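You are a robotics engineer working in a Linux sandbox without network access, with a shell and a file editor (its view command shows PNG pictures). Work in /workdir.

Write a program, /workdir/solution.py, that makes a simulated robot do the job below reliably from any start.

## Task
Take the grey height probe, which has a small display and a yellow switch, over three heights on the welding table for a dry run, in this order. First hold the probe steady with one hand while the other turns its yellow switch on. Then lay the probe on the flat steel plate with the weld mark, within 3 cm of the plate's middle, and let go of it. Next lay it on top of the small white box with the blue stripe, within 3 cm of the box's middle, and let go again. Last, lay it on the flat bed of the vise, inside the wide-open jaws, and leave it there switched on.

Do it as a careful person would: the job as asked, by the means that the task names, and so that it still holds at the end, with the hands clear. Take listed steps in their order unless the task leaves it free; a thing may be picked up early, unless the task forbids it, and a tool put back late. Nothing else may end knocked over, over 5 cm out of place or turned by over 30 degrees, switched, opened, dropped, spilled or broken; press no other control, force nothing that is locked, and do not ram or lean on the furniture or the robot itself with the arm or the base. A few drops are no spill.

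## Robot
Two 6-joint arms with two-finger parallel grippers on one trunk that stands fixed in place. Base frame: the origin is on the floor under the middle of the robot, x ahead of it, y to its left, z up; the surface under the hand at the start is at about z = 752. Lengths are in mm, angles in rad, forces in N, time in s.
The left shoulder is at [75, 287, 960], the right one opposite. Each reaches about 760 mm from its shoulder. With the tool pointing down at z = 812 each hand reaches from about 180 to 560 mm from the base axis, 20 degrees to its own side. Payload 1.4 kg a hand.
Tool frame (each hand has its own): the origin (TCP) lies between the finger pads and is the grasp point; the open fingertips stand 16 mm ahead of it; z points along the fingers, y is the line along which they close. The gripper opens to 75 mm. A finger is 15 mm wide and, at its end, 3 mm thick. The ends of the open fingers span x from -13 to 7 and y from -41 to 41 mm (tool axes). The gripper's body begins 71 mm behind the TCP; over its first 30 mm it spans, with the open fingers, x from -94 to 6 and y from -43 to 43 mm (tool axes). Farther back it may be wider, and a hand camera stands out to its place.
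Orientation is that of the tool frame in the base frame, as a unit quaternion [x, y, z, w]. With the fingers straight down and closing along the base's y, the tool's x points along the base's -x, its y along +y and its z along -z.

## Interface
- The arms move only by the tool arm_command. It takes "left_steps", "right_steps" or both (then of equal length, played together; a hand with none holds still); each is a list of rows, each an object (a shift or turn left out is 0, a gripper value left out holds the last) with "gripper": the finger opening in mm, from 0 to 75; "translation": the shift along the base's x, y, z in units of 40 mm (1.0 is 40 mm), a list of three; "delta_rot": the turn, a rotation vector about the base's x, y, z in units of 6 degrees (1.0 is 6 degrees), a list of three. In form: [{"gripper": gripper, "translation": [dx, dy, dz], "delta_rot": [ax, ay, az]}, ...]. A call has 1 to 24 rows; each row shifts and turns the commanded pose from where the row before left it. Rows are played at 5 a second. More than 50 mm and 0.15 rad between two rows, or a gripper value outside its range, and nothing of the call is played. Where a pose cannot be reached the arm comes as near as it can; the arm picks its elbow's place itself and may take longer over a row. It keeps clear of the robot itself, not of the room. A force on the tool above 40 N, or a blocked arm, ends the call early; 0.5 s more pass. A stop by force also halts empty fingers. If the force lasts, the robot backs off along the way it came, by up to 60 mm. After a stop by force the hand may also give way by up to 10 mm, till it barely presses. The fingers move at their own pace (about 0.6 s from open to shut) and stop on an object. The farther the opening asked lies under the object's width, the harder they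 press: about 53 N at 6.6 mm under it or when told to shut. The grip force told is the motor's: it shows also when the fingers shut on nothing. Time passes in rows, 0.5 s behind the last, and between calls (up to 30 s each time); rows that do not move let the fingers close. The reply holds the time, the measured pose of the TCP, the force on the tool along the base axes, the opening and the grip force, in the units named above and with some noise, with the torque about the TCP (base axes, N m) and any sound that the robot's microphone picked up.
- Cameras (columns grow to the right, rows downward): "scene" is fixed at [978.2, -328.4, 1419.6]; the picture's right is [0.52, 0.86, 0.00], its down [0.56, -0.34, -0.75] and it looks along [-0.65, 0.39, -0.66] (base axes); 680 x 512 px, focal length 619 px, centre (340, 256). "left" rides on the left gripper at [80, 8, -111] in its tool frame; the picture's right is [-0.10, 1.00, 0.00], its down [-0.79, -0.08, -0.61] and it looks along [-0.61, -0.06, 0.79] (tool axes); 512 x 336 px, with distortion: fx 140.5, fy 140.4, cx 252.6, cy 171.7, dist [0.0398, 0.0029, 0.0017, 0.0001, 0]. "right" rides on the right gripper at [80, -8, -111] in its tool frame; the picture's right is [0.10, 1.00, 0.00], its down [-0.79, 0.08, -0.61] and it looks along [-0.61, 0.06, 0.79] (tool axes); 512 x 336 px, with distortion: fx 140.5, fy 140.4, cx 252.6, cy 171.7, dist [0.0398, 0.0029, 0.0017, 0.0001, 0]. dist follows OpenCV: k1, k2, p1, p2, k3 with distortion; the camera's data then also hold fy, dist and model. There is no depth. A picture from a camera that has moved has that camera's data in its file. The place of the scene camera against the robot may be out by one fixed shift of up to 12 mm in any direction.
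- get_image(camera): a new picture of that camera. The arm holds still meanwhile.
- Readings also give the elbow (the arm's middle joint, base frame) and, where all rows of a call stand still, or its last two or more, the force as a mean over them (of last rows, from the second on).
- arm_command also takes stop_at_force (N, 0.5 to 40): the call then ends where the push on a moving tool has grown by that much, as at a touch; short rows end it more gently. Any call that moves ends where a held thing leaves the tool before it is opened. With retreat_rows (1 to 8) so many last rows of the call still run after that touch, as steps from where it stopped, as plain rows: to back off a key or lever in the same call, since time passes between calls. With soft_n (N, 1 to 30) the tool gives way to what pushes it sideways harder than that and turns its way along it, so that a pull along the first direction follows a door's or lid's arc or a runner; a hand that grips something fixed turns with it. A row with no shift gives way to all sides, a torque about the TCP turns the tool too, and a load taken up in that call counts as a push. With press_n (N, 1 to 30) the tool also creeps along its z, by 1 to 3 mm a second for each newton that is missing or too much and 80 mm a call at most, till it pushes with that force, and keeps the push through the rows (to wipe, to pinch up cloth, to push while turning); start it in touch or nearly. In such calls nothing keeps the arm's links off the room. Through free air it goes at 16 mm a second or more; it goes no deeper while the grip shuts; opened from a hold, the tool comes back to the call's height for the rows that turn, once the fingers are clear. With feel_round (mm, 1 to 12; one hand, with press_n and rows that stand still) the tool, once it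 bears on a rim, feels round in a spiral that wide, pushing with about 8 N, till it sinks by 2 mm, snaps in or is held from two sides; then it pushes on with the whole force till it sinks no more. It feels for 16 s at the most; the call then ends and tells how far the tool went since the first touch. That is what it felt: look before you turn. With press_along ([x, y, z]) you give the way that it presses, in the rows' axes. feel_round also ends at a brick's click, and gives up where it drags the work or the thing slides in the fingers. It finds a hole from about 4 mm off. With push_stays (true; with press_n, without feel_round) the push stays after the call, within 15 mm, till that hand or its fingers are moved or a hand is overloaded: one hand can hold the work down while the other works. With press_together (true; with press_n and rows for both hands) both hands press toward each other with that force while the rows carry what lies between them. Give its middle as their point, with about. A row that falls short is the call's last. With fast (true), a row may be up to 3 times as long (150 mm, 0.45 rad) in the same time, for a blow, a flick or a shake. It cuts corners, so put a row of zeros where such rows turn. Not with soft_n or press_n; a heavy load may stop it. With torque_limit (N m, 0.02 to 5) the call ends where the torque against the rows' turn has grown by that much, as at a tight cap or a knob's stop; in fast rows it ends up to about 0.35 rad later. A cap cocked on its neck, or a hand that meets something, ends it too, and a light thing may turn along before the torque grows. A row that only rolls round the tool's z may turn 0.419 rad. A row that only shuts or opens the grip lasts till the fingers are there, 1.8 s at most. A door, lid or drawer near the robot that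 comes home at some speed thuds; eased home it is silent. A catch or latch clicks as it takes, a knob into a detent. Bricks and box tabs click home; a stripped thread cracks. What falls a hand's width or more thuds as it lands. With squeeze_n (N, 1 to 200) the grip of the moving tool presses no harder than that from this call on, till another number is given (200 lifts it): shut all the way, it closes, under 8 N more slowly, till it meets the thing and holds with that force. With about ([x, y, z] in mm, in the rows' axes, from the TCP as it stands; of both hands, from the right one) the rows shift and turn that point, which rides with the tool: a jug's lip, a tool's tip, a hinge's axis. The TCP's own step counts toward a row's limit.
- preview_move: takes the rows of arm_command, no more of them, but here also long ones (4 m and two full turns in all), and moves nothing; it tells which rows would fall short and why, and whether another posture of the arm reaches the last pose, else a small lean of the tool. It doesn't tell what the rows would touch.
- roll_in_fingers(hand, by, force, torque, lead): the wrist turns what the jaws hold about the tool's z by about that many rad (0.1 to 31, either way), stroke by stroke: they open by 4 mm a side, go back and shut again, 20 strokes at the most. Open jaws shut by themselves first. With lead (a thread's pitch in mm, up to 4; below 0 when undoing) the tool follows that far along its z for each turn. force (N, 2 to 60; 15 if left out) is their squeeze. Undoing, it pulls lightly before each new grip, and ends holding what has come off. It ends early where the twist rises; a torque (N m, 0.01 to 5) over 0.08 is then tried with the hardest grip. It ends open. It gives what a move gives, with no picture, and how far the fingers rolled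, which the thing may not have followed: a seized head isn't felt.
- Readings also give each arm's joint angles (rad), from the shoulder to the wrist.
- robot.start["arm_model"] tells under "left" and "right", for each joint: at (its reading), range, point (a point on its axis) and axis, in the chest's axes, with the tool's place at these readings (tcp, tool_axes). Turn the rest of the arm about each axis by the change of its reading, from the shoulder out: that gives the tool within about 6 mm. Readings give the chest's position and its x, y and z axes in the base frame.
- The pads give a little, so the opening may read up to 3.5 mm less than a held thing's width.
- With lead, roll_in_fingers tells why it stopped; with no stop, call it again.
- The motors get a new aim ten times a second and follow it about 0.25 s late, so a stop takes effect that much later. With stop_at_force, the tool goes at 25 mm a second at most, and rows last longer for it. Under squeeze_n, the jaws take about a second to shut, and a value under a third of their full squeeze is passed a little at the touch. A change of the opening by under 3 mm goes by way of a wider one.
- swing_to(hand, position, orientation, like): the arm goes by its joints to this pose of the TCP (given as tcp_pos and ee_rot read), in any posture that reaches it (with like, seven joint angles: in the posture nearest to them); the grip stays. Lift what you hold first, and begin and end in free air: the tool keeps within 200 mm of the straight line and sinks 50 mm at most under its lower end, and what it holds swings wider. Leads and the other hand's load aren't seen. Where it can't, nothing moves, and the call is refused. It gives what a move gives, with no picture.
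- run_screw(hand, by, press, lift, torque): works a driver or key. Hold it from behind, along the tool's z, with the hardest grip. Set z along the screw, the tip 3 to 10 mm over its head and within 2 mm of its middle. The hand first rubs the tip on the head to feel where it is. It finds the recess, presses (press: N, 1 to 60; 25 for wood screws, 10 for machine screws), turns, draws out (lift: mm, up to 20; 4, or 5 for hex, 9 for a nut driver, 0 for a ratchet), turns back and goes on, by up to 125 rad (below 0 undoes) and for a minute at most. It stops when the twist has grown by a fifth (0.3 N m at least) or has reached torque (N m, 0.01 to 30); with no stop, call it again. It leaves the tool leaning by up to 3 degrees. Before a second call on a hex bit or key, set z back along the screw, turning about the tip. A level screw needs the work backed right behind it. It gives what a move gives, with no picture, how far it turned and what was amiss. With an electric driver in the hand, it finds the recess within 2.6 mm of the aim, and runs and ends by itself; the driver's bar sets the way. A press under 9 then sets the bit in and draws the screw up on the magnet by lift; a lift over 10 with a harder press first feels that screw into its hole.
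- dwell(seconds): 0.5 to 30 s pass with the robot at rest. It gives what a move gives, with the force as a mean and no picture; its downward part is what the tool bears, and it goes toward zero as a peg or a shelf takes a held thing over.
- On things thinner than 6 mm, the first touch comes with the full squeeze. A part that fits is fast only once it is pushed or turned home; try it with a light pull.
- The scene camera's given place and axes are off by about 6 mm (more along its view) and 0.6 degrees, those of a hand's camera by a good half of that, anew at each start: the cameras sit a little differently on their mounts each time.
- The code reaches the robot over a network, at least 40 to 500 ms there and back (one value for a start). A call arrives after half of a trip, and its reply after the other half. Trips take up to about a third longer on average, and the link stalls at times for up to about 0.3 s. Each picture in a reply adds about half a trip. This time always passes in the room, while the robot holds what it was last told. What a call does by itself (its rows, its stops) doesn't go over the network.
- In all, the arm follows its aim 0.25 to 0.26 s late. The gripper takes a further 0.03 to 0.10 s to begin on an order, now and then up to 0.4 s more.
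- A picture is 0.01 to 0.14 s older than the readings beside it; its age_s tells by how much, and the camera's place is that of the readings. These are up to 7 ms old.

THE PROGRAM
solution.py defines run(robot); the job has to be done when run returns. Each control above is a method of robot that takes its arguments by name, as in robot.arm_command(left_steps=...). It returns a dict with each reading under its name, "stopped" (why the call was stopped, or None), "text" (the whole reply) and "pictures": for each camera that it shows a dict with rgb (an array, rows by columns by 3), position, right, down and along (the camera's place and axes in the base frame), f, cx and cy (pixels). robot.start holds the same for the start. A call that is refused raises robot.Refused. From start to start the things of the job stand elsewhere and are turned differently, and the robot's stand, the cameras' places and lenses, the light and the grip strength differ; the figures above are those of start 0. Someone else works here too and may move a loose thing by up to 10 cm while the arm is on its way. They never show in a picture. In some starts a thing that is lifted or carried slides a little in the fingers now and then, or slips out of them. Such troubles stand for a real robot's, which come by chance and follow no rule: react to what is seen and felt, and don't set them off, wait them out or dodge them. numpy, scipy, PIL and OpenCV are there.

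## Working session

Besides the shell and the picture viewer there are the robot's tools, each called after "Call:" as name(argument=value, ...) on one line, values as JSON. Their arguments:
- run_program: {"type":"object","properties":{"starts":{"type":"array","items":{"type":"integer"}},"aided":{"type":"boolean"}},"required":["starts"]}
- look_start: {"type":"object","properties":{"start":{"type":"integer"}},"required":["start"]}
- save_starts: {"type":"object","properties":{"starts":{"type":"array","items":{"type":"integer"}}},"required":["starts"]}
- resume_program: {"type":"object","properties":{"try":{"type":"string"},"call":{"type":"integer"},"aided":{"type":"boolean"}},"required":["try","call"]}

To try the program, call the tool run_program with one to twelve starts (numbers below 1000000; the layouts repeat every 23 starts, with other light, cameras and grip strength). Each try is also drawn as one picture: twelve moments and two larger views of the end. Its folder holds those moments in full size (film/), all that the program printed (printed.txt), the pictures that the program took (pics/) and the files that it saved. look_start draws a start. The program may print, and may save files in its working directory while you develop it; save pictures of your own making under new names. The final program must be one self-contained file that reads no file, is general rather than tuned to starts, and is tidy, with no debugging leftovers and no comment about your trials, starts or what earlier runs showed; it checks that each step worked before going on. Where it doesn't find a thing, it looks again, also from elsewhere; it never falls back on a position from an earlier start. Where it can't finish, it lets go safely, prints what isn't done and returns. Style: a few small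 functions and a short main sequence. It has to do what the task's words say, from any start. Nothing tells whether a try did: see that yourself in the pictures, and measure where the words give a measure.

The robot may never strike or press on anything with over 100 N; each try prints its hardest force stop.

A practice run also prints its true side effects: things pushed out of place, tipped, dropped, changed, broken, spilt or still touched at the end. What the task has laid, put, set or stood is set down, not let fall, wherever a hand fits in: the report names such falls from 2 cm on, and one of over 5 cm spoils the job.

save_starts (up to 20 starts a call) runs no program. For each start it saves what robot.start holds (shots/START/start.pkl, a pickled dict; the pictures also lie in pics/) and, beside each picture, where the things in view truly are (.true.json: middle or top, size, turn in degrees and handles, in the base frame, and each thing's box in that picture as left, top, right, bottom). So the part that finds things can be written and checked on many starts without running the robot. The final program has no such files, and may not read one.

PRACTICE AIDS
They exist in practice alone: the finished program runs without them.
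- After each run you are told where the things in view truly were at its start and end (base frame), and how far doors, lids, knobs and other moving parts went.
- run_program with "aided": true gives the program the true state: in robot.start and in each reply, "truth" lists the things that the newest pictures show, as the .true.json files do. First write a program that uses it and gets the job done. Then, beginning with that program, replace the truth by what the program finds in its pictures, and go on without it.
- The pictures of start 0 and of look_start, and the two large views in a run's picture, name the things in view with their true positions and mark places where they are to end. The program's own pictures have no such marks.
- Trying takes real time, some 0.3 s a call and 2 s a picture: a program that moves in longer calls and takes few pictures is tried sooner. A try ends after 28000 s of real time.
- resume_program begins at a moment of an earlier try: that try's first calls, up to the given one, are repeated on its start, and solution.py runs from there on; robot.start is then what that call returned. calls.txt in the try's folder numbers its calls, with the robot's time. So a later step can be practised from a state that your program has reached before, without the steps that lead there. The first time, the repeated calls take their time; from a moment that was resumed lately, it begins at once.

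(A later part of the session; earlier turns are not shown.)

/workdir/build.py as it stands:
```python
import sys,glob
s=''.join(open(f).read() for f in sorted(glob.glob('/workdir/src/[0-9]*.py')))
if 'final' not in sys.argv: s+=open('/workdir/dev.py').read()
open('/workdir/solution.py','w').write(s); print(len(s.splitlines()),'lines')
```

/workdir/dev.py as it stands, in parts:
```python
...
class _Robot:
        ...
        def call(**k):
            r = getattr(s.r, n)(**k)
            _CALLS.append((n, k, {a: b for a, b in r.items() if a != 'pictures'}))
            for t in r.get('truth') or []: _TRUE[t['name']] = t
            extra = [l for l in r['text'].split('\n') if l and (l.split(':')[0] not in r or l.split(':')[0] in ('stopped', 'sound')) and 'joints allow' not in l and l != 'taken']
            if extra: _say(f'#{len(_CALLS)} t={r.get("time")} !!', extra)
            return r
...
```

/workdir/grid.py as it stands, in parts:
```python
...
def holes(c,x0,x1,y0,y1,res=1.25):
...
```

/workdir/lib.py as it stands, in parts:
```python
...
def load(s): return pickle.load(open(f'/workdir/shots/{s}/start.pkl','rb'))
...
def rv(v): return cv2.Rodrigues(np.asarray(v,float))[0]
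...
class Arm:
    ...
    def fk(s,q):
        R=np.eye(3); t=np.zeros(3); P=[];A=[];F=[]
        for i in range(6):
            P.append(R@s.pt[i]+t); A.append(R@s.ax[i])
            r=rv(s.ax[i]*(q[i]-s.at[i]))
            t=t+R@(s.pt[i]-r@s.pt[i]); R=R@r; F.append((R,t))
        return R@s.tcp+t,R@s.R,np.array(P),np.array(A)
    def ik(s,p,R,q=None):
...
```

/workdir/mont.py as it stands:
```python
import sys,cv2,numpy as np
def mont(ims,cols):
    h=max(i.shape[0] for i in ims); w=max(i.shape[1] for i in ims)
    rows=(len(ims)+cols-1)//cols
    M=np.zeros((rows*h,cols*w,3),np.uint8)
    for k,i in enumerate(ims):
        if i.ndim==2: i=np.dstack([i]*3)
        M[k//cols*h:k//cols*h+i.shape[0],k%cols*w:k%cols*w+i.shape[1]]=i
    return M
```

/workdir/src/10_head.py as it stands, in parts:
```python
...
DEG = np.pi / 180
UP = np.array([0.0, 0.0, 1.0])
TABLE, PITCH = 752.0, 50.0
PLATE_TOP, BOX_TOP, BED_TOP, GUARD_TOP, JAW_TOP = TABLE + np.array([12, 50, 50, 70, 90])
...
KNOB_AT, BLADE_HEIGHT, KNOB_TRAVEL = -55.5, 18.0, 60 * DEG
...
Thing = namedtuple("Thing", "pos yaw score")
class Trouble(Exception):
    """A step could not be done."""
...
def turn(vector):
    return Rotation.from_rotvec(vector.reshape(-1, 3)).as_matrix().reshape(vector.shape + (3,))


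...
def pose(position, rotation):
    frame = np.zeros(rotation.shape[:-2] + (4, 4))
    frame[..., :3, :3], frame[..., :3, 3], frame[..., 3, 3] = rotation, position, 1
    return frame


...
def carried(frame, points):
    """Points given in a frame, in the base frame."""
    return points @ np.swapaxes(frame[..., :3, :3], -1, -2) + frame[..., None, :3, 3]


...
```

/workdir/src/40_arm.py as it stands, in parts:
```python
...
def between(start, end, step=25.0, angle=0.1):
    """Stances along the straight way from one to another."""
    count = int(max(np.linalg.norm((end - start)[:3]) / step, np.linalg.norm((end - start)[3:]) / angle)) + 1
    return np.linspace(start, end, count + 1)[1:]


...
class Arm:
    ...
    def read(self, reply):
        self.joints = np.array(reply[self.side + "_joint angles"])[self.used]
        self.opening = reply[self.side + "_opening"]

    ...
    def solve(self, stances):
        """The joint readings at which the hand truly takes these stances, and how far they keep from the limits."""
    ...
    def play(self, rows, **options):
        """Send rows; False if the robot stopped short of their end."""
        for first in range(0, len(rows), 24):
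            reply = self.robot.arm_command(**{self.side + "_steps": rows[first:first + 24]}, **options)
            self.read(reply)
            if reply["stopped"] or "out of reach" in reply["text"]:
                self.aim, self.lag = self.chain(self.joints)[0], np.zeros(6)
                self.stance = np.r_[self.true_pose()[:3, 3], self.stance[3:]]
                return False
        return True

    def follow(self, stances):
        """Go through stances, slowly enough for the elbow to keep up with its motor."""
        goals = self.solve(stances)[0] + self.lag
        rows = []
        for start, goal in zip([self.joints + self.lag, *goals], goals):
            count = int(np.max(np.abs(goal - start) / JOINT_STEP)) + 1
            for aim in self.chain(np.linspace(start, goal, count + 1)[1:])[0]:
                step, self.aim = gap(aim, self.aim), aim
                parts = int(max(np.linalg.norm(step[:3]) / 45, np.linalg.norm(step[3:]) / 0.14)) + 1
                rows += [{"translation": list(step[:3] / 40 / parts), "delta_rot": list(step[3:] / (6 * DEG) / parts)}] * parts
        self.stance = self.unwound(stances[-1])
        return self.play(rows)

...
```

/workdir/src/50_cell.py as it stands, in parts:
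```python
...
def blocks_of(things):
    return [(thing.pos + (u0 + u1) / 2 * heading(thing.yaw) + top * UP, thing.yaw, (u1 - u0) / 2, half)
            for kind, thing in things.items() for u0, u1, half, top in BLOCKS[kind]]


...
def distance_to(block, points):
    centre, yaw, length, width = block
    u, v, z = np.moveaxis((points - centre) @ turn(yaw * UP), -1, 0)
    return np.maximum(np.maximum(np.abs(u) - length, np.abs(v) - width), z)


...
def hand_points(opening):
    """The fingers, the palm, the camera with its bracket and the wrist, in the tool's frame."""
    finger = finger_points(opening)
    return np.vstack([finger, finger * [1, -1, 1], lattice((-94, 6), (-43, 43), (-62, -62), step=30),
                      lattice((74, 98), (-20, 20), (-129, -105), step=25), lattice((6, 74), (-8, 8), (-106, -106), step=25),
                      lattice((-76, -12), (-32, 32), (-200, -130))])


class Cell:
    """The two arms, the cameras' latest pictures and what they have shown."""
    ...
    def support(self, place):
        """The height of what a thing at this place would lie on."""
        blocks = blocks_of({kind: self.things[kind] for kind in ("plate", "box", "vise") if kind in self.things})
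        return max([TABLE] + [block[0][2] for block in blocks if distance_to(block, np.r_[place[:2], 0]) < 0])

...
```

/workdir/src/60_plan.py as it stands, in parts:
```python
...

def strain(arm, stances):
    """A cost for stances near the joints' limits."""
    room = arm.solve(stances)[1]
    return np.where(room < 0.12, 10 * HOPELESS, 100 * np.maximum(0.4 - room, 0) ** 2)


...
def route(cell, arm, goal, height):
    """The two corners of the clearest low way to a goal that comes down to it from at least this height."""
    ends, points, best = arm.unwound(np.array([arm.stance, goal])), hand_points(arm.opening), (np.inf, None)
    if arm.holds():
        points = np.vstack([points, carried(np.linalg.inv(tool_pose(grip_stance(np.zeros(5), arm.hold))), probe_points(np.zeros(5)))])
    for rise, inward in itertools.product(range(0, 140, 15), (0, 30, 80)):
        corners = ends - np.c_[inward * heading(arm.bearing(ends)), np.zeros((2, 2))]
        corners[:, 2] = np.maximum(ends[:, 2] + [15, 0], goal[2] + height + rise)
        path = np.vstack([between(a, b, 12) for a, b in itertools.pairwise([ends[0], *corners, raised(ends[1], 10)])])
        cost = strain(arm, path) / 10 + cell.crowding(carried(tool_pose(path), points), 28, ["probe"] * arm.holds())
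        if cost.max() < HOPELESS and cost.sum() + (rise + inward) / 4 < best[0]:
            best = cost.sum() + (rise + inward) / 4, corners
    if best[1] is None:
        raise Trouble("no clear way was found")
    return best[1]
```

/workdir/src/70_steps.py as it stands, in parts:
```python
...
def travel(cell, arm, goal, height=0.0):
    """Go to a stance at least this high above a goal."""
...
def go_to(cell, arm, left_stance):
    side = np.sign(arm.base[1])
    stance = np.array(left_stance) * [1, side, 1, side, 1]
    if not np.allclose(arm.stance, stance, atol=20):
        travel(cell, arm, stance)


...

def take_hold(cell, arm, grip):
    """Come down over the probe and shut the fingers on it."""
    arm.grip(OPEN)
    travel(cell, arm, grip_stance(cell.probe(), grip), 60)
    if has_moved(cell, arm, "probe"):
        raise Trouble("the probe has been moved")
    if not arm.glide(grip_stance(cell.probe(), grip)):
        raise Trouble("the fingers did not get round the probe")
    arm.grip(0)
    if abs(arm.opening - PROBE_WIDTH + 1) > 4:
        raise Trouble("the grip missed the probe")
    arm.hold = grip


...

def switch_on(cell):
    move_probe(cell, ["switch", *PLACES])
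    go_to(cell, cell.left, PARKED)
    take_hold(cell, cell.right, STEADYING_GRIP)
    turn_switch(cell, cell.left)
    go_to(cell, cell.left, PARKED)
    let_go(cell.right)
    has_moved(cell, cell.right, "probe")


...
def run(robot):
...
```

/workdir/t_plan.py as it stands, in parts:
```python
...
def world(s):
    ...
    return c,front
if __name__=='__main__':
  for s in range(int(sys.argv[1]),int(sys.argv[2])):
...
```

```bash
cd /workdir; cat > t_sim.py <<'E'
"""Offline stand-in: ideal arms, true perception. usage: t_sim.py a b [v] [seed]"""
import sys,time,glob,copy
import lib
exec(open('/workdir/t_plan.py').read().split("if __name__")[0])
class Fake:
    class Refused(Exception): pass
    def __init__(s,n,seed):
        s.cell,s.front=world(n); s.start=load(n); s.T=dict(s.cell.things); s.rng=np.random.default_rng(seed*100+n); s.seed=seed
        s.A={h:lib.Arm(s.start,h) for h in('left','right')}; s.q={h:np.array(s.start[h+'_joint angles'])[[0,1,3,4,5,6]] for h in s.A}
        s.aim={h:s.A[h].fk(s.q[h])[:2] for h in s.A}; s.op={h:75. for h in s.A}; s.held=None; s.calls=0; s.rows=0; s.log=[]; s.top=0; s.room=99; s.slips=2 if seed else 0
    def reply(s,stopped=None,text=''):
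        s.calls+=1; r=dict(stopped=stopped,text=text)
        for h in s.A: r[h+'_joint angles']=np.insert(s.q[h],2,0); r[h+'_opening']=s.op[h]
        return r
    def dwell(s,seconds): return s.reply()
    def arm_command(s,**k):
        h='left' if 'left_steps' in k else 'right'
        for row in k[h+'_steps']:
            s.rows+=1; p,R=s.aim[h]; p=p+40*np.array(row.get('translation',[0,0,0])); R=lib.rv(6*DEG*np.array(row.get('delta_rot',[0,0,0])))@R; s.aim[h]=p,R
            if s.held and s.held[0]==h:
                F=pose(p,R)@s.held[1]; s.cell.things=s.T; low=s.cell.support(F[:3,3])+30-F[2,3]
                if 0<low<30: p=p+low*UP; F[2,3]+=low
                s.T['probe']=Thing(F[:3,3],np.arctan2(F[1,0],F[0,0]),1); s.top=max(s.top,F[2,3]-782)
                if s.slips and low<-20 and s.rng.random()<0.02:
                    s.slips-=1; s.held=None; s.op[h]=0; t=s.T['probe']; q=t.pos+np.r_[s.rng.normal(0,10,2),0]; q[2]=s.cell.support(q)+30
                    s.T['probe']=Thing(q,t.yaw+s.rng.normal(0,.2),1); s.log.append(f'SLIP{q}'); return s.reply('slip')
            s.q[h],e=s.A[h].ik(p,R,s.q[h])
            if e>3: s.log.append(f'REACH{e:.0f}'); s.aim[h]=s.A[h].fk(s.q[h])[:2]; return s.reply(text='out of reach')
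            pts=carried(pose(p,R),hand_points(s.op[h]))
            s.room=min([s.room]+[distance_to(b,pts).min() for b in blocks_of({a:b for a,b in s.T.items() if a!='probe'})])
            if 'gripper' in row:
                g=row['gripper']; t=s.T['probe']; loc=(p-t.pos)@turn(t.yaw*UP)
                if g==0 and s.op[h]>41 and abs(loc[1])<8 and -15<loc[2]<0:
                    s.held=h,np.linalg.inv(pose(p,R))@pose(t.pos,turn(t.yaw*UP)); s.op[h]=39.7; s.top=0; s.log.append(f'{h[0].upper()}{np.arccos(min(1,-R[2,2]))/DEG:.0f}/{abs(loc[0]):.0f}')
                elif g==0 and 10<s.op[h]<30 and abs(loc[0]-KNOB_AT)<9: s.op[h]=5.5; s.log.append('KNOB')
                elif g>0:
                    if s.held and s.held[0]==h: s.held=None; s.log.append(f'z{s.top:.0f}>{t.pos[:2]}{t.yaw/DEG:.0f} |')
                    s.op[h]=g
                elif s.op[h] not in(39.7,5.5): s.op[h]=0
        return s.reply()
def _ov(s):
    f=s.robot; s.corner=f.cell.corner; s.holes|=f.cell.holes
    nodes=np.dstack([(np.dstack(np.indices(s.holes.shape))-20)*PITCH+s.corner,0*s.holes])
    s.holes|=np.any([distance_to(b,nodes)<10 for b in blocks_of({'probe':f.p0})],0)&~np.any([distance_to(b,nodes)<8 for b in blocks_of(f.T)],0)
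def _loc(s,kind,cameras,reach=None):
    t=s.robot.T[kind]
    if reach and np.hypot(*(t.pos-s.things[kind].pos)[:2])>reach: return False
    s.things[kind]=t; return True
class _Cam:
    def hide(s,c): pass
Cell.overview=lambda s:(_ov(s),_Cam())[1]; Cell.look=lambda s,a:_Cam(); Cell.locate=_loc
if 'reads_on' in globals(): reads_on=lambda *a: 'KNOB' in F.log
_init=Trouble.__init__
def _t(s,m): F.log.append('!'+m); _init(s,m)
Trouble.__init__=_t
for n in (eval(sys.argv[1])):
    F=Fake(n,int(sys.argv[2]) if sys.argv[2:] else 0); F.p0=F.T['probe']; t=time.time(); run(F)
    print(n,' '.join(F.log),f'room{F.room:.0f} {F.calls}c {F.rows/5:.0f}s cpu{time.time()-t:.0f}',flush=True)
E
python3 - <<'E'
def sub(f,a,b,n=1):
    s=open(f).read(); assert a in s,(f,a); open(f,'w').write(s.replace(a,b))
sub('src/60_plan.py','''def strain(arm, stances):
    """A cost for stances near the joints' limits."""
    room = arm.solve(stances)[1]
    return np.where(room < 0.12,''','''def strain(arm, stances, least=0.12):
    """A cost for stances near the joints' limits."""
    room = arm.solve(stances)[1]
    return np.where(room < least,''')
sub('src/60_plan.py','strain(arm, path) / 10','strain(arm, path, 0.02) / 10')
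sub('src/60_plan.py','np.maximum(ends[:, 2] + [15, 0], goal[2] + height + rise)','np.maximum(ends[:, 2] + [15 * (ends[0, 2] < JAW_TOP), 0], goal[2] + height + rise)')
E
export OMP_NUM_THREADS=1; (python3 t_sim.py 'range(0,12)' > tmp/a.txt 2>&1 &  python3 t_sim.py 'range(12,23)' > tmp/b.txt 2>&1; wait); cat tmp/a.txt tmp/b.txt | sed 's/\. */ /g; s/\[ /[/g; s/ \]/]/g' | cut -c1-330
```

```text
0 L50/36 z115>[460 -160]-90 | R40/46 KNOB z0>[460 -160]-90 | R0/0 z37>[363 63]-31 | R0/0 z75>[341 -147]-84 | R50/24 z120>[645 -88]-180 | room4 178c 129s cpu8
1 L50/0 z40>[420 100]-75 | R40/46 KNOB z0>[420 100]-75 | L0/0 z37>[287 16]14 | R0/0 z75>[425 -220]-53 | R50/24 z120>[649 -55]-0 | room4 184c 148s cpu10
Gave up: no clear way was found 
Gave up: no clear way was found 
Not done: find the things, switch the probe on, lay the probe on the plate, lay the probe on the box, lay the probe on the vise 
2 !no clear way was found !no clear way was found !no clear way was found !no clear way was found !no clear way was found !no clear way was found !no clear way was found !no clear way was found !no clear way was found !no clear way was found !no clear way was found !no clear way was found room81 2c 6s cpu2
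Gave up: no clear way was found 
Gave up: no clear way was found 
Not done: find the things, switch the probe on, lay the probe on the plate, lay the probe on the box, lay the probe on the vise 
3 !no clear way was found !no clear way was found !no clear way was found !no clear way was found !no clear way was found !no clear way was found !no clear way was found !no clear way was found !no clear way was found !no clear way was found !no clear way was found !no clear way was found room99 3c 9s cpu2
4 L50/0 z40>[440 160]-90 | R40/46 KNOB z0>[440 160]-90 | L0/0 z37>[318 0]-93 | R1/0 z75>[377 -184]-153 | R24/12 z120>[550 -54]-180 | room2 177c 145s cpu8
5 L0/0 z40>[420 240]-105 | R40/46 KNOB z0>[420 240]-105 | L0/0 z37>[268 82]11 | R0/0 z75>[242 -193]-64 | R24/12 z120>[518 -4]-180 | room2 183c 162s cpu8
6 L12/0 z40>[380 240]-105 | R40/46 KNOB z0>[380 240]-105 | L0/0 z37>[321 14]-53 | R0/0 z75>[355 -292]158 | R12/12 z120>[545 -171]-180 | room3 179c 154s cpu9
7 L0/0 z40>[500 140]-120 | R40/46 KNOB z0>[500 140]-120 | L0/0 z37>[287 -52]33 | R0/0 z75>[396 -264]54 | R50/24 z120>[595 -44]0 | room4 179c 153s cpu9
8 L50/0 z115>[280 -0]-120 | R40/46 KNOB z0>[280 -0]-120 | R0/0 z52>[425 -12]146 | R0/0 z75>[347 -157]-84 | R50/24 z120>[592 46]-180 | room4 190c 134s cpu8
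9 L0/12 z40>[380 240]-105 | R40/46 KNOB z0>[380 240]-105 | L0/0 z37>[351 70]156 | R0/0 z75>[406 -104]179 | L50/24 z120>[595 40]-180 | room4 186c 161s cpu8
10 L50/0 z115>[320 -140]-90 | R40/46 KNOB z0>[320 -140]-90 | R0/0 z37>[449 -43]-47 | R0/0 z75>[458 -248]177 | R50/24 z120>[650 -4]-180 | room4 180c 136s cpu8
11 L50/0 z40>[400 -20]-120 | R40/46 KNOB z0>[400 -20]-120 | R0/0 z37>[366 -223]-79 | R0/0 z75>[517 -226]-98 | R50/24 z120>[645 -156]-180 | room4 176c 136s cpu9
12 L50/12 z115>[460 -120]-105 | R40/46 KNOB z0>[460 -120]-105 | R0/0 z37>[336 -18]174 | R0/0 z75>[311 -174]-90 | R50/24 z120>[645 -13]-180 | room4 179c 137s cpu8
13 L50/0 z40>[480 140]-90 | R40/46 KNOB z0>[480 140]-90 | L0/0 z37>[312 37]-110 | R0/0 z75>[397 -179]148 | R50/24 z120>[652 -4]-180 | room4 186c 155s cpu8
14 L12/0 z40>[320 -40]-135 | R40/46 KNOB z0>[320 -40]-135 | L0/0 z37>[330 112]156 | R0/0 z75>[321 -178]63 | L50/24 z120>[595 -16]180 | room4 192c 166s cpu8
Gave up: no clear way was found 
Gave up: no clear way was found 
Not done: find the things, switch the probe on, lay the probe on the plate, lay the probe on the box, lay the probe on the vise 
15 !no clear way was found !no clear way was found !no clear way was found !no clear way was found !no clear way was found !no clear way was found !no clear way was found !no clear way was found !no clear way was found !no clear way was found !no clear way was found !no clear way was found room99 2c 8s cpu2
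Gave up: no clear way was found 
Gave up: no clear way was found 
Not done: find the things, switch the probe on, lay the probe on the plate, lay the probe on the box, lay the probe on the vise 
16 !no clear way was found !no clear way was found !no clear way was found !no clear way was found !no clear way was found !no clear way was found !no clear way was found !no clear way was found !no clear way was found !no clear way was found !no clear way was found !no clear way was found room99 0c 0s cpu2
17 L50/0 z40>[400 -40]-75 | R40/46 KNOB z0>[400 -40]-75 | R0/0 z52>[348 -195]146 | R0/0 z75>[436 -416]152 | R50/24 z120>[645 -195]-180 | room4 167c 118s cpu8
18 L24/0 z40>[440 200]-105 | R40/46 KNOB z0>[440 200]-105 | L0/0 z52>[292 186]103 | R24/0 z75>[397 -232]89 | L50/24 z120>[617 45]180 | room3 192c 166s cpu9
19 L44/12 z115>[360 -60]-120 | R40/46 KNOB z0>[360 -60]-120 | L0/0 z37>[370 122]-80 | R24/0 z75>[369 -248]158 | L50/24 z120>[645 31]-180 | room3 196c 163s cpu9
20 L50/0 z115>[320 -160]-90 | R40/46 KNOB z0>[320 -160]-90 | R0/0 z52>[431 -19]139 | R0/0 z75>[460 -222]122 | R50/24 z120>[645 -53]180 | room4 180c 129s cpu9
21 L24/0 z40>[360 0]-120 | R40/46 KNOB z0>[360 0]-120 | R0/0 z37>[263 -260]-164 | R0/0 z75>[421 -354]114 | R24/0 z120>[595 -224]180 | room2 172c 126s cpu9
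22 L50/36 z40>[440 180]-90 | R40/46 KNOB z0>[440 180]-90 | L0/0 z37>[356 -83]-145 | R1/0 z75>[397 -268]-127 | R50/24 z120>[645 -152]-180 | room4 179c 146s cpu8
```

```bash
cd /workdir; python3 - <<'E'
def sub(f,a,b,n=1):
    s=open(f).read(); assert a in s,(f,a); open(f,'w').write(s.replace(a,b))
sub('src/70_steps.py','''    if not np.allclose(arm.stance, stance, atol=20):
        travel(cell, arm, stance)
''','''    if arm.stance[2] < JAW_TOP + 80:
        travel(cell, arm, stance)
    elif not np.allclose(arm.stance, stance, atol=20) and not arm.follow(between(arm.stance, stance)):
        raise Trouble("the hand was stopped on its way")
''')
E
export OMP_NUM_THREADS=1; (python3 t_sim.py '[2,3,15]' > tmp/a.txt 2>&1 &  python3 t_sim.py '[16,14,1]' 1 > tmp/b.txt 2>&1; wait); cat tmp/a.txt tmp/b.txt | sed 's/\. */ /g; s/\[ /[/g; s/ \]/]/g' | cut -c1-430; python3 build.py
```

```text
2 L12/0 z40>[400 200]-105 | R40/46 KNOB z0>[400 200]-105 | L0/0 z52>[262 10]32 | R0/0 z75>[261 -184]131 | L24/0 z120>[492 -5]180 | room2 188c 163s cpu9
3 L0/0 z40>[420 -40]-135 | R40/46 KNOB z0>[420 -40]-135 | L0/0 z52>[380 114]-2 | R24/0 z75>[372 -217]-35 | L50/24 z120>[603 -4]-0 | room3 192c 170s cpu9
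Gave up: no hand can take the probe to the vise 
Not done: lay the probe on the vise 
15 L24/0 z40>[400 240]-90 | R40/46 KNOB z0>[400 240]-90 | L0/0 z37>[380 40]-166 | R12/12 z75>[533 -128]-178 | !no hand can take the probe to the vise !no hand can take the probe to the vise !no hand can take the probe to the vise !no hand can take the probe to the vise !no hand can take the probe to the vise !no hand can take the probe to the vise room3 168c 202s cpu9
Gave up: no clear way was found 
Not done: lay the probe on the plate, lay the probe on the box, lay the probe on the vise 
16 L0/0 z40>[400 220]-105 | R40/46 KNOB z0>[400 220]-105 | L0/0 SLIP[390 202 782] !the hand could not rise L1/1 SLIP[291 14 782] !the hand was stopped on its way or lost its load R15/24 !no clear way was found z24>[291 14]169 | R15/24 !no clear way was found z24>[291 14]169 | R15/24 !no clear way was found z24>[291 14]169 | R15/24 !no clear way was found z24>[291 14]169 | room-0 279c 266s cpu16
14 L12/0 SLIP[480 154 782] !the hand was stopped on its way or lost its load REACH16 L0/0 SLIP[455 139 782] !the hand was stopped on its way or lost its load L0/0 z25>[460 160]-90 | R40/46 KNOB z0>[460 160]-90 | L0/0 z37>[330 112]-24 | R0/0 z75>[321 -178]-117 | L50/24 z120>[595 -16]0 | room4 264c 237s cpu13
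1 L50/0 z40>[420 100]-75 | R40/46 KNOB z0>[420 100]-75 | L0/0 z37>[287 16]14 | R0/0 z75>[425 -220]-53 | R50/24 z120>[649 -55]-0 | room4 184c 147s cpu9
888 lines
```

Call:
run_program(starts=[14,0,1,2], aided=true)

```text
start 14: the program ran to its end; ended at 452 s after 234 calls; force stops 0; side effects: none; picture: runs/012_start14/film.png
truly, at the start (base frame, mm): laser height probe middle [546.0, 186.0, 767.0], turned 0.0 degrees; probe switch middle [491.0, 186.0, 789.0], turned to -0.0 degrees (shut 0.0, open 60.0); weld test plate middle [330.0, 112.0, 758.0], turned 6.0 degrees; nozzle box middle [321.0, -178.0, 777.0], turned 33.0 degrees; vise bed top [595.0, -2.0, 802.0], turned -90.0 degrees; clear spatter guard middle [522.0, -230.0, 787.0], turned -96.0 degrees; vise screw middle [595.0, -274.0, 821.0], turned to 2700.0 degrees (shut 0.0, open 360.0); vise jaw middle [595.0, -96.0, 822.0], slid to 30.0 (shut -70.0, open 36.0); machine vise middle [595.0, -60.0, 798.0], turned -90.0 degrees; pendant enabling button middle [555.0, 395.0, 796.0], slid to -0.0 (shut 0.0, open 3.0); pendant stop button middle [610.0, 371.0, 836.0], slid to 0.0 (shut 0.0, open 6.0); RUN key middle [538.0, 484.0, 812.0], slid to -0.0 (shut 0.0, open 2.0); HOLD key middle [521.0, 506.0, 812.0], slid to -0.0 (shut 0.0, open 2.0); GAS key middle [503.0, 529.0, 812.0], slid to -0.0 (shut 0.0, open 2.0); CLEAR key middle [486.0, 551.0, 812.0], slid to -0.0 (shut 0.0, open 2.0); SPEED key middle [561.0, 502.0, 812.0], slid to -0.0 (shut 0.0, open 2.0)
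truly, at the end (base frame, mm): laser height probe middle [596.0, -18.0, 817.0], turned -1.0 degrees; probe switch middle [541.0, -18.0, 839.0], turned to 60.0 degrees (shut 0.0, open 60.0); weld test plate middle [330.0, 112.0, 758.0], turned 6.0 degrees; nozzle box middle [321.0, -178.0, 777.0], turned 33.0 degrees; vise bed top [595.0, -2.0, 802.0], turned -90.0 degrees; GAS key middle [503.0, 529.0, 812.0], slid to -0.0 (shut 0.0, open 2.0); CLEAR key middle [486.0, 551.0, 812.0], slid to -0.0 (shut 0.0, open 2.0); HOLD key middle [521.0, 506.0, 812.0], slid to -0.0 (shut 0.0, open 2.0); RUN key middle [538.0, 484.0, 812.0], slid to -0.0 (shut 0.0, open 2.0); clear spatter guard middle [522.0, -230.0, 787.0], turned -96.0 degrees; DEL key middle [526.0, 547.0, 812.0], slid to -0.0 (shut 0.0, open 2.0); HOME key middle [509.0, 569.0, 812.0], slid to -0.0 (shut 0.0, open 2.0); REC key middle [544.0, 524.0, 812.0], slid to -0.0 (shut 0.0, open 2.0); SPEED key middle [561.0, 502.0, 812.0], slid to -0.0 (shut 0.0, open 2.0); pendant stop button middle [610.0, 371.0, 836.0], slid to 0.0 (shut 0.0, open 6.0); Y plus key middle [549.0, 565.0, 812.0], slid to -0.0 (shut 0.0, open 2.0)
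truly, parts that move: probe switch turns from 0 (shut) to 60 (open) degrees: -0 at the start, -0 to 60 on the way, 60 at the end; vise screw turns from 0 (shut) to 360 (open) degrees: 2700 at the start, 2700 to 2700 on the way, 2700 at the end; vise jaw slides from -70 (shut) to 36 (open) mm: 30 at the start, 30 to 30 on the way, 30 at the end; pendant enabling button slides from 0 (shut) to 3 (open) mm: -0 at the start, -0 to -0 on the way, -0 at the end; pendant stop button slides from 0 (shut) to 6 (open) mm: 0 at the start, 0 to 0 on the way, 0 at the end; RUN key slides from 0 (shut) to 2 (open) mm: -0 at the start, -0 to -0 on the way, -0 at the end; HOLD key slides from 0 (shut) to 2 (open) mm: -0 at the start, -0 to -0 on the way, -0 at the end; GAS key slides from 0 (shut) to 2 (open) mm: -0 at the start, -0 to -0 on the way, -0 at the end

start 0: the program ran to its end; ended at 806 s after 447 calls; force stops 0; side effects: none; picture: runs/012_start0/film.png
truly, at the start (base frame, mm): laser height probe middle [642.0, 39.0, 767.0], turned 0.0 degrees; probe switch middle [587.0, 39.0, 789.0], turned to -0.0 degrees (shut 0.0, open 60.0); weld test plate middle [363.0, 63.0, 758.0], turned -136.0 degrees; nozzle box middle [341.0, -147.0, 777.0], turned -84.0 degrees; vise bed top [645.0, -75.0, 802.0], turned -90.0 degrees; clear spatter guard middle [572.0, -303.0, 787.0], turned -96.0 degrees
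truly, at the end (base frame, mm): laser height probe middle [358.0, 46.0, 779.0], turned -32.0 degrees; probe switch middle [311.0, 76.0, 801.0], turned to 60.0 degrees (shut 0.0, open 60.0); weld test plate middle [363.0, 63.0, 758.0], turned -136.0 degrees; nozzle box middle [341.0, -147.0, 777.0], turned -84.0 degrees; vise bed top [645.0, -75.0, 802.0], turned -90.0 degrees; CLEAR key middle [536.0, 501.0, 812.0], slid to -0.0 (shut 0.0, open 2.0); GAS key middle [553.0, 479.0, 812.0], slid to -0.0 (shut 0.0, open 2.0); HOLD key middle [571.0, 456.0, 812.0], slid to -0.0 (shut 0.0, open 2.0); RUN key middle [588.0, 434.0, 812.0], slid to -0.0 (shut 0.0, open 2.0); HOME key middle [559.0, 519.0, 812.0], slid to -0.0 (shut 0.0, open 2.0); DEL key middle [576.0, 497.0, 812.0], slid to -0.0 (shut 0.0, open 2.0); REC key middle [594.0, 474.0, 812.0], slid to -0.0 (shut 0.0, open 2.0); pendant enabling button middle [605.0, 345.0, 796.0], slid to -0.0 (shut 0.0, open 3.0); clear spatter guard middle [572.0, -303.0, 787.0], turned -96.0 degrees; SPEED key middle [611.0, 452.0, 812.0], slid to -0.0 (shut 0.0, open 2.0); Z plus key middle [581.0, 537.0, 812.0], slid to -0.0 (shut 0.0, open 2.0)
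truly, parts that move: probe switch turns from 0 (shut) to 60 (open) degrees: -0 at the start, -0 to 60 on the way, 60 at the end; pendant enabling button slides from 0 (shut) to 3 (open) mm: -0 at the start, -0 to -0 on the way, -0 at the end; pendant stop button slides from 0 (shut) to 6 (open) mm: 0 at the start, 0 to 0 on the way, 0 at the end; RUN key slides from 0 (shut) to 2 (open) mm: -0 at the start, -0 to -0 on the way, -0 at the end; HOLD key slides from 0 (shut) to 2 (open) mm: -0 at the start, -0 to -0 on the way, -0 at the end; GAS key slides from 0 (shut) to 2 (open) mm: -0 at the start, -0 to -0 on the way, -0 at the end; SPEED key slides from 0 (shut) to 2 (open) mm: -0 at the start, -0 to -0 on the way, -0 at the end; CLEAR key slides from 0 (shut) to 2 (open) mm: -0 at the start, -0 to -0 on the way, -0 at the end
Gave up: the box is out of sight.
Not done: lay the probe on the box, lay the probe on the vise.

start 1: the program ran to its end; ended at 835 s after 452 calls; force stops 0; side effects: none; picture: runs/012_start1/film.png
truly, at the start (base frame, mm): laser height probe middle [679.0, 80.0, 767.0], turned 0.0 degrees; probe switch middle [623.0, 80.0, 789.0], turned to -0.0 degrees (shut 0.0, open 60.0); weld test plate middle [287.0, 16.0, 758.0], turned -166.0 degrees; nozzle box middle [425.0, -220.0, 777.0], turned -68.0 degrees; vise bed top [649.0, -41.0, 802.0], turned -90.0 degrees; CLEAR key middle [436.0, 451.0, 812.0], slid to -0.0 (shut 0.0, open 2.0); GAS key middle [453.0, 429.0, 812.0], slid to -0.0 (shut 0.0, open 2.0); HOME key middle [459.0, 469.0, 812.0], slid to -0.0 (shut 0.0, open 2.0); DEL key middle [476.0, 447.0, 812.0], slid to -0.0 (shut 0.0, open 2.0); HOLD key middle [471.0, 406.0, 812.0], slid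 to -0.0 (shut 0.0, open 2.0); Z plus key middle [482.0, 487.0, 812.0], slid to -0.0 (shut 0.0, open 2.0); REC key middle [494.0, 424.0, 812.0], slid to -0.0 (shut 0.0, open 2.0); Y plus key middle [499.0, 464.0, 812.0], slid to -0.0 (shut 0.0, open 2.0); RUN key middle [488.0, 384.0, 812.0], slid to -0.0 (shut 0.0, open 2.0); Z minus key middle [504.0, 505.0, 812.0], slid to -0.0 (shut 0.0, open 2.0); X plus key middle [517.0, 442.0, 812.0], slid to -0.0 (shut 0.0, open 2.0)
truly, at the end (base frame, mm): laser height probe middle [264.0, 40.0, 779.0], turned 38.0 degrees; probe switch middle [220.0, 7.0, 801.0], turned to 60.0 degrees (shut 0.0, open 60.0); weld test plate middle [287.0, 15.0, 758.0], turned -166.0 degrees; nozzle box middle [425.0, -220.0, 777.0], turned -68.0 degrees; vise bed top [649.0, -41.0, 802.0], turned -90.0 degrees; CLEAR key middle [436.0, 451.0, 812.0], slid to -0.0 (shut 0.0, open 2.0); GAS key middle [453.0, 429.0, 812.0], slid to -0.0 (shut 0.0, open 2.0); HOLD key middle [471.0, 406.0, 812.0], slid to -0.0 (shut 0.0, open 2.0); HOME key middle [459.0, 469.0, 812.0], slid to -0.0 (shut 0.0, open 2.0); RUN key middle [488.0, 384.0, 812.0], slid to -0.0 (shut 0.0, open 2.0); DEL key middle [476.0, 447.0, 812.0], slid to -0.0 (shut 0.0, open 2.0); REC key middle [494.0, 424.0, 812.0], slid to -0.0 (shut 0.0, open 2.0); Z plus key middle [482.0, 487.0, 812.0], slid to -0.0 (shut 0.0, open 2.0); SPEED key middle [511.0, 402.0, 812.0], slid to -0.0 (shut 0.0, open 2.0); Y plus key middle [499.0, 464.0, 812.0], slid to -0.0 (shut 0.0, open 2.0); X plus key middle [517.0, 442.0, 812.0], slid to -0.0 (shut 0.0, open 2.0)
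truly, parts that move: probe switch turns from 0 (shut) to 60 (open) degrees: -0 at the start, -0 to 60 on the way, 60 at the end; CLEAR key slides from 0 (shut) to 2 (open) mm: -0 at the start, -0 to -0 on the way, -0 at the end; GAS key slides from 0 (shut) to 2 (open) mm: -0 at the start, -0 to -0 on the way, -0 at the end; HOME key slides from 0 (shut) to 2 (open) mm: -0 at the start, -0 to -0 on the way, -0 at the end; DEL key slides from 0 (shut) to 2 (open) mm: -0 at the start, -0 to -0 on the way, -0 at the end; HOLD key slides from 0 (shut) to 2 (open) mm: -0 at the start, -0 to -0 on the way, -0 at the end; Z plus key slides from 0 (shut) to 2 (open) mm: -0 at the start, -0 to -0 on the way, -0 at the end; REC key slides from 0 (shut) to 2 (open) mm: -0 at the start, -0 to -0 on the way, -0 at the end
Gave up: the hand could not rise.
Not done: lay the probe on the box, lay the probe on the vise.

start 2: the program ran to its end; ended at 911 s after 496 calls; force stops 0; side effects: none; picture: runs/012_start2/film.png
truly, at the start (base frame, mm): laser height probe middle [542.0, 196.0, 767.0], turned 0.0 degrees; probe switch middle [486.0, 196.0, 789.0], turned to -0.0 degrees (shut 0.0, open 60.0); weld test plate middle [262.0, 10.0, 758.0], turned 32.0 degrees; nozzle box middle [261.0, -184.0, 777.0], turned 131.0 degrees; vise bed top [492.0, 9.0, 802.0], turned -90.0 degrees; vise jaw middle [492.0, -85.0, 822.0], slid to 30.0 (shut -70.0, open 36.0); clear spatter guard middle [419.0, -219.0, 787.0], turned -96.0 degrees; machine vise middle [492.0, -49.0, 798.0], turned -90.0 degrees; pendant enabling button middle [555.0, 345.0, 796.0], slid to -0.0 (shut 0.0, open 3.0); vise screw middle [492.0, -263.0, 821.0], turned to 2700.0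 degrees (shut 0.0, open 360.0); pendant stop button middle [611.0, 321.0, 836.0], slid to 0.0 (shut 0.0, open 6.0); RUN key middle [538.0, 434.0, 812.0], slid to -0.0 (shut 0.0, open 2.0); HOLD key middle [521.0, 456.0, 812.0], slid to -0.0 (shut 0.0, open 2.0); GAS key middle [503.0, 479.0, 812.0], slid to -0.0 (shut 0.0, open 2.0); CLEAR key middle [486.0, 501.0, 812.0], slid to -0.0 (shut 0.0, open 2.0); SPEED key middle [561.0, 452.0, 812.0], slid to -0.0 (shut 0.0, open 2.0)
truly, at the end (base frame, mm): laser height probe middle [324.0, -64.0, 767.0], turned 49.0 degrees; probe switch middle [288.0, -106.0, 789.0], turned to 60.0 degrees (shut 0.0, open 60.0); weld test plate middle [262.0, 10.0, 758.0], turned 32.0 degrees; nozzle box middle [263.0, -188.0, 777.0], turned 128.0 degrees; vise bed top [492.0, 9.0, 802.0], turned -90.0 degrees; CLEAR key middle [486.0, 501.0, 812.0], slid to -0.0 (shut 0.0, open 2.0); vise screw middle [492.0, -263.0, 821.0], turned to 2700.0 degrees (shut 0.0, open 360.0); clear spatter guard middle [419.0, -219.0, 787.0], turned -96.0 degrees; GAS key middle [503.0, 479.0, 812.0], slid to -0.0 (shut 0.0, open 2.0); HOLD key middle [521.0, 456.0, 812.0], slid to -0.0 (shut 0.0, open 2.0); RUN key middle [538.0, 434.0, 812.0], slid to -0.0 (shut 0.0, open 2.0); HOME key middle [509.0, 519.0, 812.0], slid to -0.0 (shut 0.0, open 2.0); DEL key middle [526.0, 497.0, 812.0], slid to -0.0 (shut 0.0, open 2.0); REC key middle [544.0, 474.0, 812.0], slid to -0.0 (shut 0.0, open 2.0); pendant enabling button middle [555.0, 345.0, 796.0], slid to -0.0 (shut 0.0, open 3.0); SPEED key middle [561.0, 452.0, 812.0], slid to -0.0 (shut 0.0, open 2.0)
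truly, parts that move: probe switch turns from 0 (shut) to 60 (open) degrees: -0 at the start, -0 to 60 on the way, 60 at the end; vise jaw slides from -70 (shut) to 36 (open) mm: 30 at the start, 30 to 30 on the way, 30 at the end; pendant enabling button slides from 0 (shut) to 3 (open) mm: -0 at the start, -0 to -0 on the way, -0 at the end; vise screw turns from 0 (shut) to 360 (open) degrees: 2700 at the start, 2700 to 2700 on the way, 2700 at the end; pendant stop button slides from 0 (shut) to 6 (open) mm: 0 at the start, 0 to 0 on the way, 0 at the end; RUN key slides from 0 (shut) to 2 (open) mm: -0 at the start, -0 to -0 on the way, -0 at the end; HOLD key slides from 0 (shut) to 2 (open) mm: -0 at the start, -0 to -0 on the way, -0 at the end; GAS key slides from 0 (shut) to 2 (open) mm: -0 at the start, -0 to -0 on the way, -0 at the end
Gave up: the box has been moved.
Not done: lay the probe on the box, lay the probe on the vise.
```

```bash
cd /workdir; cat > tr.py <<'E'
"""compact trace: tr.py run starts... [-v]"""
import sys,re,glob
import numpy as np
r=sys.argv[1]
for d in sorted(glob.glob(f'/workdir/runs/{r}_start*')):
    if sys.argv[2:] and d.split('start')[1] not in sys.argv[2:]: continue
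    out=[]
    for l in open(d+'/trace.txt'):
        s=l.strip(); n=s.split()[0] if s else ''
        if ' locate ' in s:
            m=re.search(r'locate (\w+) \((.*?),?\) (\w+) (?:\[(.*?)\] (-?\d+)d s=([\d.]+))?(?: TRUE \[(.*?)\] ([-\d.]+) tilt (\S+) sw (\S+))?',s)
            k,reach,ok,p,y,sc,tp,ty,tilt,sw=m.groups()
            if ok!='True': out.append(f'{n} NOT {k}({reach})'); continue
            if not tp: continue
            e=np.array(p.split(),float)-np.array(tp.split(),float); dy=(float(y)-float(ty)+90)%180-90
            if k=='vise': e[1]+=13.5
            lim=22 if k=='guard' else 5
            if np.hypot(*e[:2])>lim or abs(dy)>4 or float(sc)<0.65 and k!='guard' or k=='probe' and (abs(e[2]-15)>3 or tilt not in('0',)): out.append(f'{n} {k}({reach}) err{e.round(0)} {dy:.0f}d s{sc} tilt{tilt}')
        elif 'TROUBLE' in s:
            if not out or out[-1]!=s: out.append(s)
        elif '!!' in s or 'learn' in s and 'False' in s or 'glide' in s and 'False' in s or 'Error' in s or 'reads_on' in s: out.append(s[:170])
        elif 'take_hold' in s: out.append(n+re.sub(r'\s+',' ',s.split('take_hold')[1]).replace('.',''))
        elif 'lay_on' in s or 'switch_on' in s: out.append(s.split()[-1].upper())
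    print(d.split('/')[-1],'; '.join(out))
E
python3 tr.py 012
```

```text
012_start0 SWITCH_ON; #8 left [ 0 50 36]; #59 right [180 40 46]; PLATE; #102 right [180 0 0]; BOX; #140 right [180 0 0]; #157 NOT box(30); #157 NOT box(140); TROUBLE the box is out of sight; BOX; #190 right [180 0 0]; #207 NOT box(30); #207 NOT box(140); TROUBLE the box is out of sight; BOX; #246 right [180 0 0]; #263 NOT box(30); #263 NOT box(140); TROUBLE the box is out of sight; BOX; #298 right [180 0 0]; #315 NOT box(30); #315 NOT box(140); TROUBLE the box is out of sight; BOX; #349 right [0 0 0]; #367 NOT box(30); #367 box(140) err[-38.  24.  25.] 7d s0.56 tilt0; TROUBLE the box has been moved; BOX; #401 right [0 0 0]; #422 NOT box(30); #422 NOT box(140); TROUBLE the box is out of sight
012_start1 #8 vise() err[-186.  404.    0.] -89d s1.13 tiltNone; SWITCH_ON; #8 left [ 0 50 0]; #52 right [180 40 46]; PLATE; #107 left [0 0 0]; BOX; #151 right [0 0 0]; #169 NOT box(30); #169 NOT box(140); TROUBLE the box is out of sight; #203 vise() err[-187.  404.    0.] -90d s1.15 tiltNone; #203 plate() err[357. -63.   6.] 86d s0.75 tilt0; #203 probe() err[0. 1. 3.] 0d s0.87 tilt0; BOX; #203 right [0 0 0]; #208 probe(30) err[-8.  7.  3.] 2d s0.75 tilt0; #224 NOT box(30); #224 NOT box(140); TROUBLE the box is out of sight; #258 vise() err[-188.  404.    0.] -89d s1.15 tiltNone; #258 plate() err[342. -48.   6.] -84d s0.73 tilt0; #258 probe() err[0. 0. 3.] 0d s0.87 tilt0; BOX; #258 right [0 0 0]; #263 probe(30) err[-8.  7.  3.] 2d s0.73 tilt0; #279 NOT box(30); #279 NOT box(140); TROUBLE the box is out of sight; #313 vise() err[-187.  403.    0.] -90d s1.16 tiltNone; #313 plate() err[340. -44.   6.] -82d s0.77 tilt0; #313 probe() err[0. 1. 3.] 0d s0.87 tilt0; BOX; #313 right [0 0 0]; #318 probe(30) err[-8.  7.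  3.] 2d s0.76 tilt0; #335 NOT box(30); #335 box(140) err[-44.  25.  25.] -33d s0.50 tilt0; TROUBLE the box has been moved; #371 vise() err[-202.  406.    0.] 84d s1.16 tiltNone; #371 plate() err[ 20. -60.   6.] 6d s0.81 tilt0; #371 probe() err[0. 0. 3.] 0d s0.86 tilt0; BOX; #371 right [0 0 0]; #376 probe(30) err[-9.  7.  3.] 2d s0.75 tilt0; #392 NOT box(30); #392 NOT box(140); TROUBLE the box is out of sight; #427 vise() err[-203.  401.    0.] 85d s1.15 tiltNone; #427 plate() err[ 17. -53.   6.] 6d s0.85 tilt0; #427 probe() err[0. 1. 3.] -1d s0.86 tilt0; BOX; #427 right [0 0 0]; #432 probe(30) err[-10.   8.   3.] 1d s0.74 tilt0; #445 glide right [259.3  39.3 850.9  28.    0. ] False miss [0. 0. 0.] [-0.2  0.2  0.3]; TROUBLE the hand could not rise
012_start14 SWITCH_ON; #8 left [ 0 12 0]; #53 right [180 40 46]; PLATE; #107 left [0 0 0]; BOX; #151 right [180 0 0]; #172 box(30) err[ 0. -1. 25.] 0d s0.55 tilt0; VISE; #190 left [ 0 50 24]
012_start2 SWITCH_ON; #8 left [ 0 12 0]; #52 right [180 40 46]; #57 NOT probe(30); TROUBLE the probe has been moved; SWITCH_ON; #72 left [ 0 50 12]; #115 right [180 40 46]; PLATE; #170 left [0 0 0]; BOX; #216 right [0 0 0]; TROUBLE the hand was stopped on its way or lost its load; BOX; #249 right [ 0 0 12]; #269 box(30) err[-11.  13.  25.] 36d s0.54 tilt0; TROUBLE the box has been moved; BOX; #302 right [0 0 0]; #324 NOT box(30); #324 NOT box(140); TROUBLE the box is out of sight; BOX; #358 right [0 0 0]; #378 NOT box(30); #378 NOT box(140); TROUBLE the box is out of sight; BOX; #416 right [0 0 0]; #432 glide right [317.  -57.5 825.   48.    0. ] False miss [0. 0. 0.] [-0.4  0.5  0.2]; TROUBLE the hand could not rise; BOX; #447 right [0 0 0]; #469 box(30) err[-7. 12. 25.] 39d s0.50 tilt0; TROUBLE the box has been moved
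```

```bash
cd /workdir; python3 - <<'E'
import pickle,numpy as np
for s in (14,0,1,2):
    C,_=pickle.load(open(f'runs/012_start{s}/calls.pkl','rb'))
    for i,(n,k,r) in enumerate(C):
        if r.get('stopped'): print(s,i+1,r['time'],r['stopped'],{a:r[a] for a in r if 'opening' in a})
C,_=pickle.load(open(f'runs/012_start14/calls.pkl','rb'))
print(C[23][2]['text'][:900]); print(set(a for c in C for a in c[2]))
import collections
print(collections.Counter(l for c in C for l in c[2]['text'].split('\n') if ':' not in l or l.split(':')[0] not in c[2]).most_common(10))
E
grep -n -A12 "take_hold" runs/012_start2/trace.txt | sed -n 14,28p | cut -c1-200
```

```text
1 445 819.0 stopped in row 1 (right hand): the held thing left the tool; the commanded pose is now the measured one {'left_opening': 55.7, 'right_opening': 0.0}
2 234 375.8 stopped in row 17 (right hand): the held thing left the tool; the commanded pose is now the measured one {'left_opening': 55.7, 'right_opening': 0.0}
2 432 785.2 stopped in row 2 (right hand): the held thing left the tool; the commanded pose is now the measured one {'left_opening': 55.7, 'right_opening': 0.0}
taken
{'heard', 'taken', 'left_mean force', 'left_joint angles', "right joints allow a turn about the tool's z of", 'right_finger_force', 'right_elbow', 'left_ee_rot', 'text', 'stopped', 'chest axes', 'left_finger_force', 'left_tcp_pos', 'left_elbow', 'right_ee_rot', 'right_wrist_torque', 'right_opening', 'left_wrist_torque', 'right_joint angles', 'right_force', "left joints allow a turn about the tool's z of", 'chest position', 'right_mean force', 'truth', 'left_force', 'time', 'left_opening', 'right_tcp_pos'}
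[('taken', 35)]
--
35:  #52 take_hold  right [180.  40.  46.]
36-    #53 grip right (56.0,) -> 56.0
37-    #53 travel  right [366.3 131.9 774.   73.   40. ] 60
38-      #53 route [ 290.  -380.   950.   -17.2   11.5][366.3 131.9 834.   73.   40. ]
39-    #55 has_moved  right probe
40-      #57 learn right True [ 3.2  3.  -2.6] [-0.9 -0.2 -0.3] mount [0.5 0.2 1.1]
41-      #57 locate probe (30,) False  TRUE [397.1  91.5 767. ] -101.0 tilt 0 sw 0.0
42-      #57 locate probe (140,) True [396.3  92.6 782. ] -102d s=1.06 TRUE [397.1  91.5 767. ] -101.0 tilt 0 sw 0.0
43-    TROUBLE the probe has been moved
44-  TROUBLE the probe has been moved
45-#57 clear_hands 
46-  #57 let_go right 56.0
47-    #58 grip right (56.0,) -> 56.0
--
```

```bash
cd /workdir; cat > pv.py <<'E'
"""pv.py run_start call... : montage of the pictures taken at those calls"""
import sys,glob,pickle,cv2,numpy as np
from mont import mont
def pics(d):
    C,L=pickle.load(open(f'/workdir/runs/{d}/calls.pkl','rb'))
    fs=sorted(f for f in glob.glob(f'/workdir/runs/{d}/pics/*.png') if not f.split('/')[-1].startswith('000_'))
    fs.sort(key=lambda f:int(f.split('/')[-1].split('_')[0]))
    idx=[i+1 for i,c in enumerate(C) if c[0]=='get_image']
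    assert len(idx)==len(fs),(len(idx),len(fs))
    return dict(zip(idx,fs)),C,L
if __name__=='__main__':
    ims=[]
    for a in sys.argv[1:]:
        if 'start' in a: P=pics(a)[0]
        else:
            im=cv2.imread(P[int(a)]); ims.append(im if im.shape[1]<600 else cv2.resize(im,(512,386),interpolation=cv2.INTER_AREA))
    cv2.imwrite('/workdir/tmp/m.png',mont(ims,3 if len(ims)!=4 else 2))
E
python3 pv.py 012_start0 156 157 012_start1 168 169 012_start2 323 324
```

```text
(no output)
```

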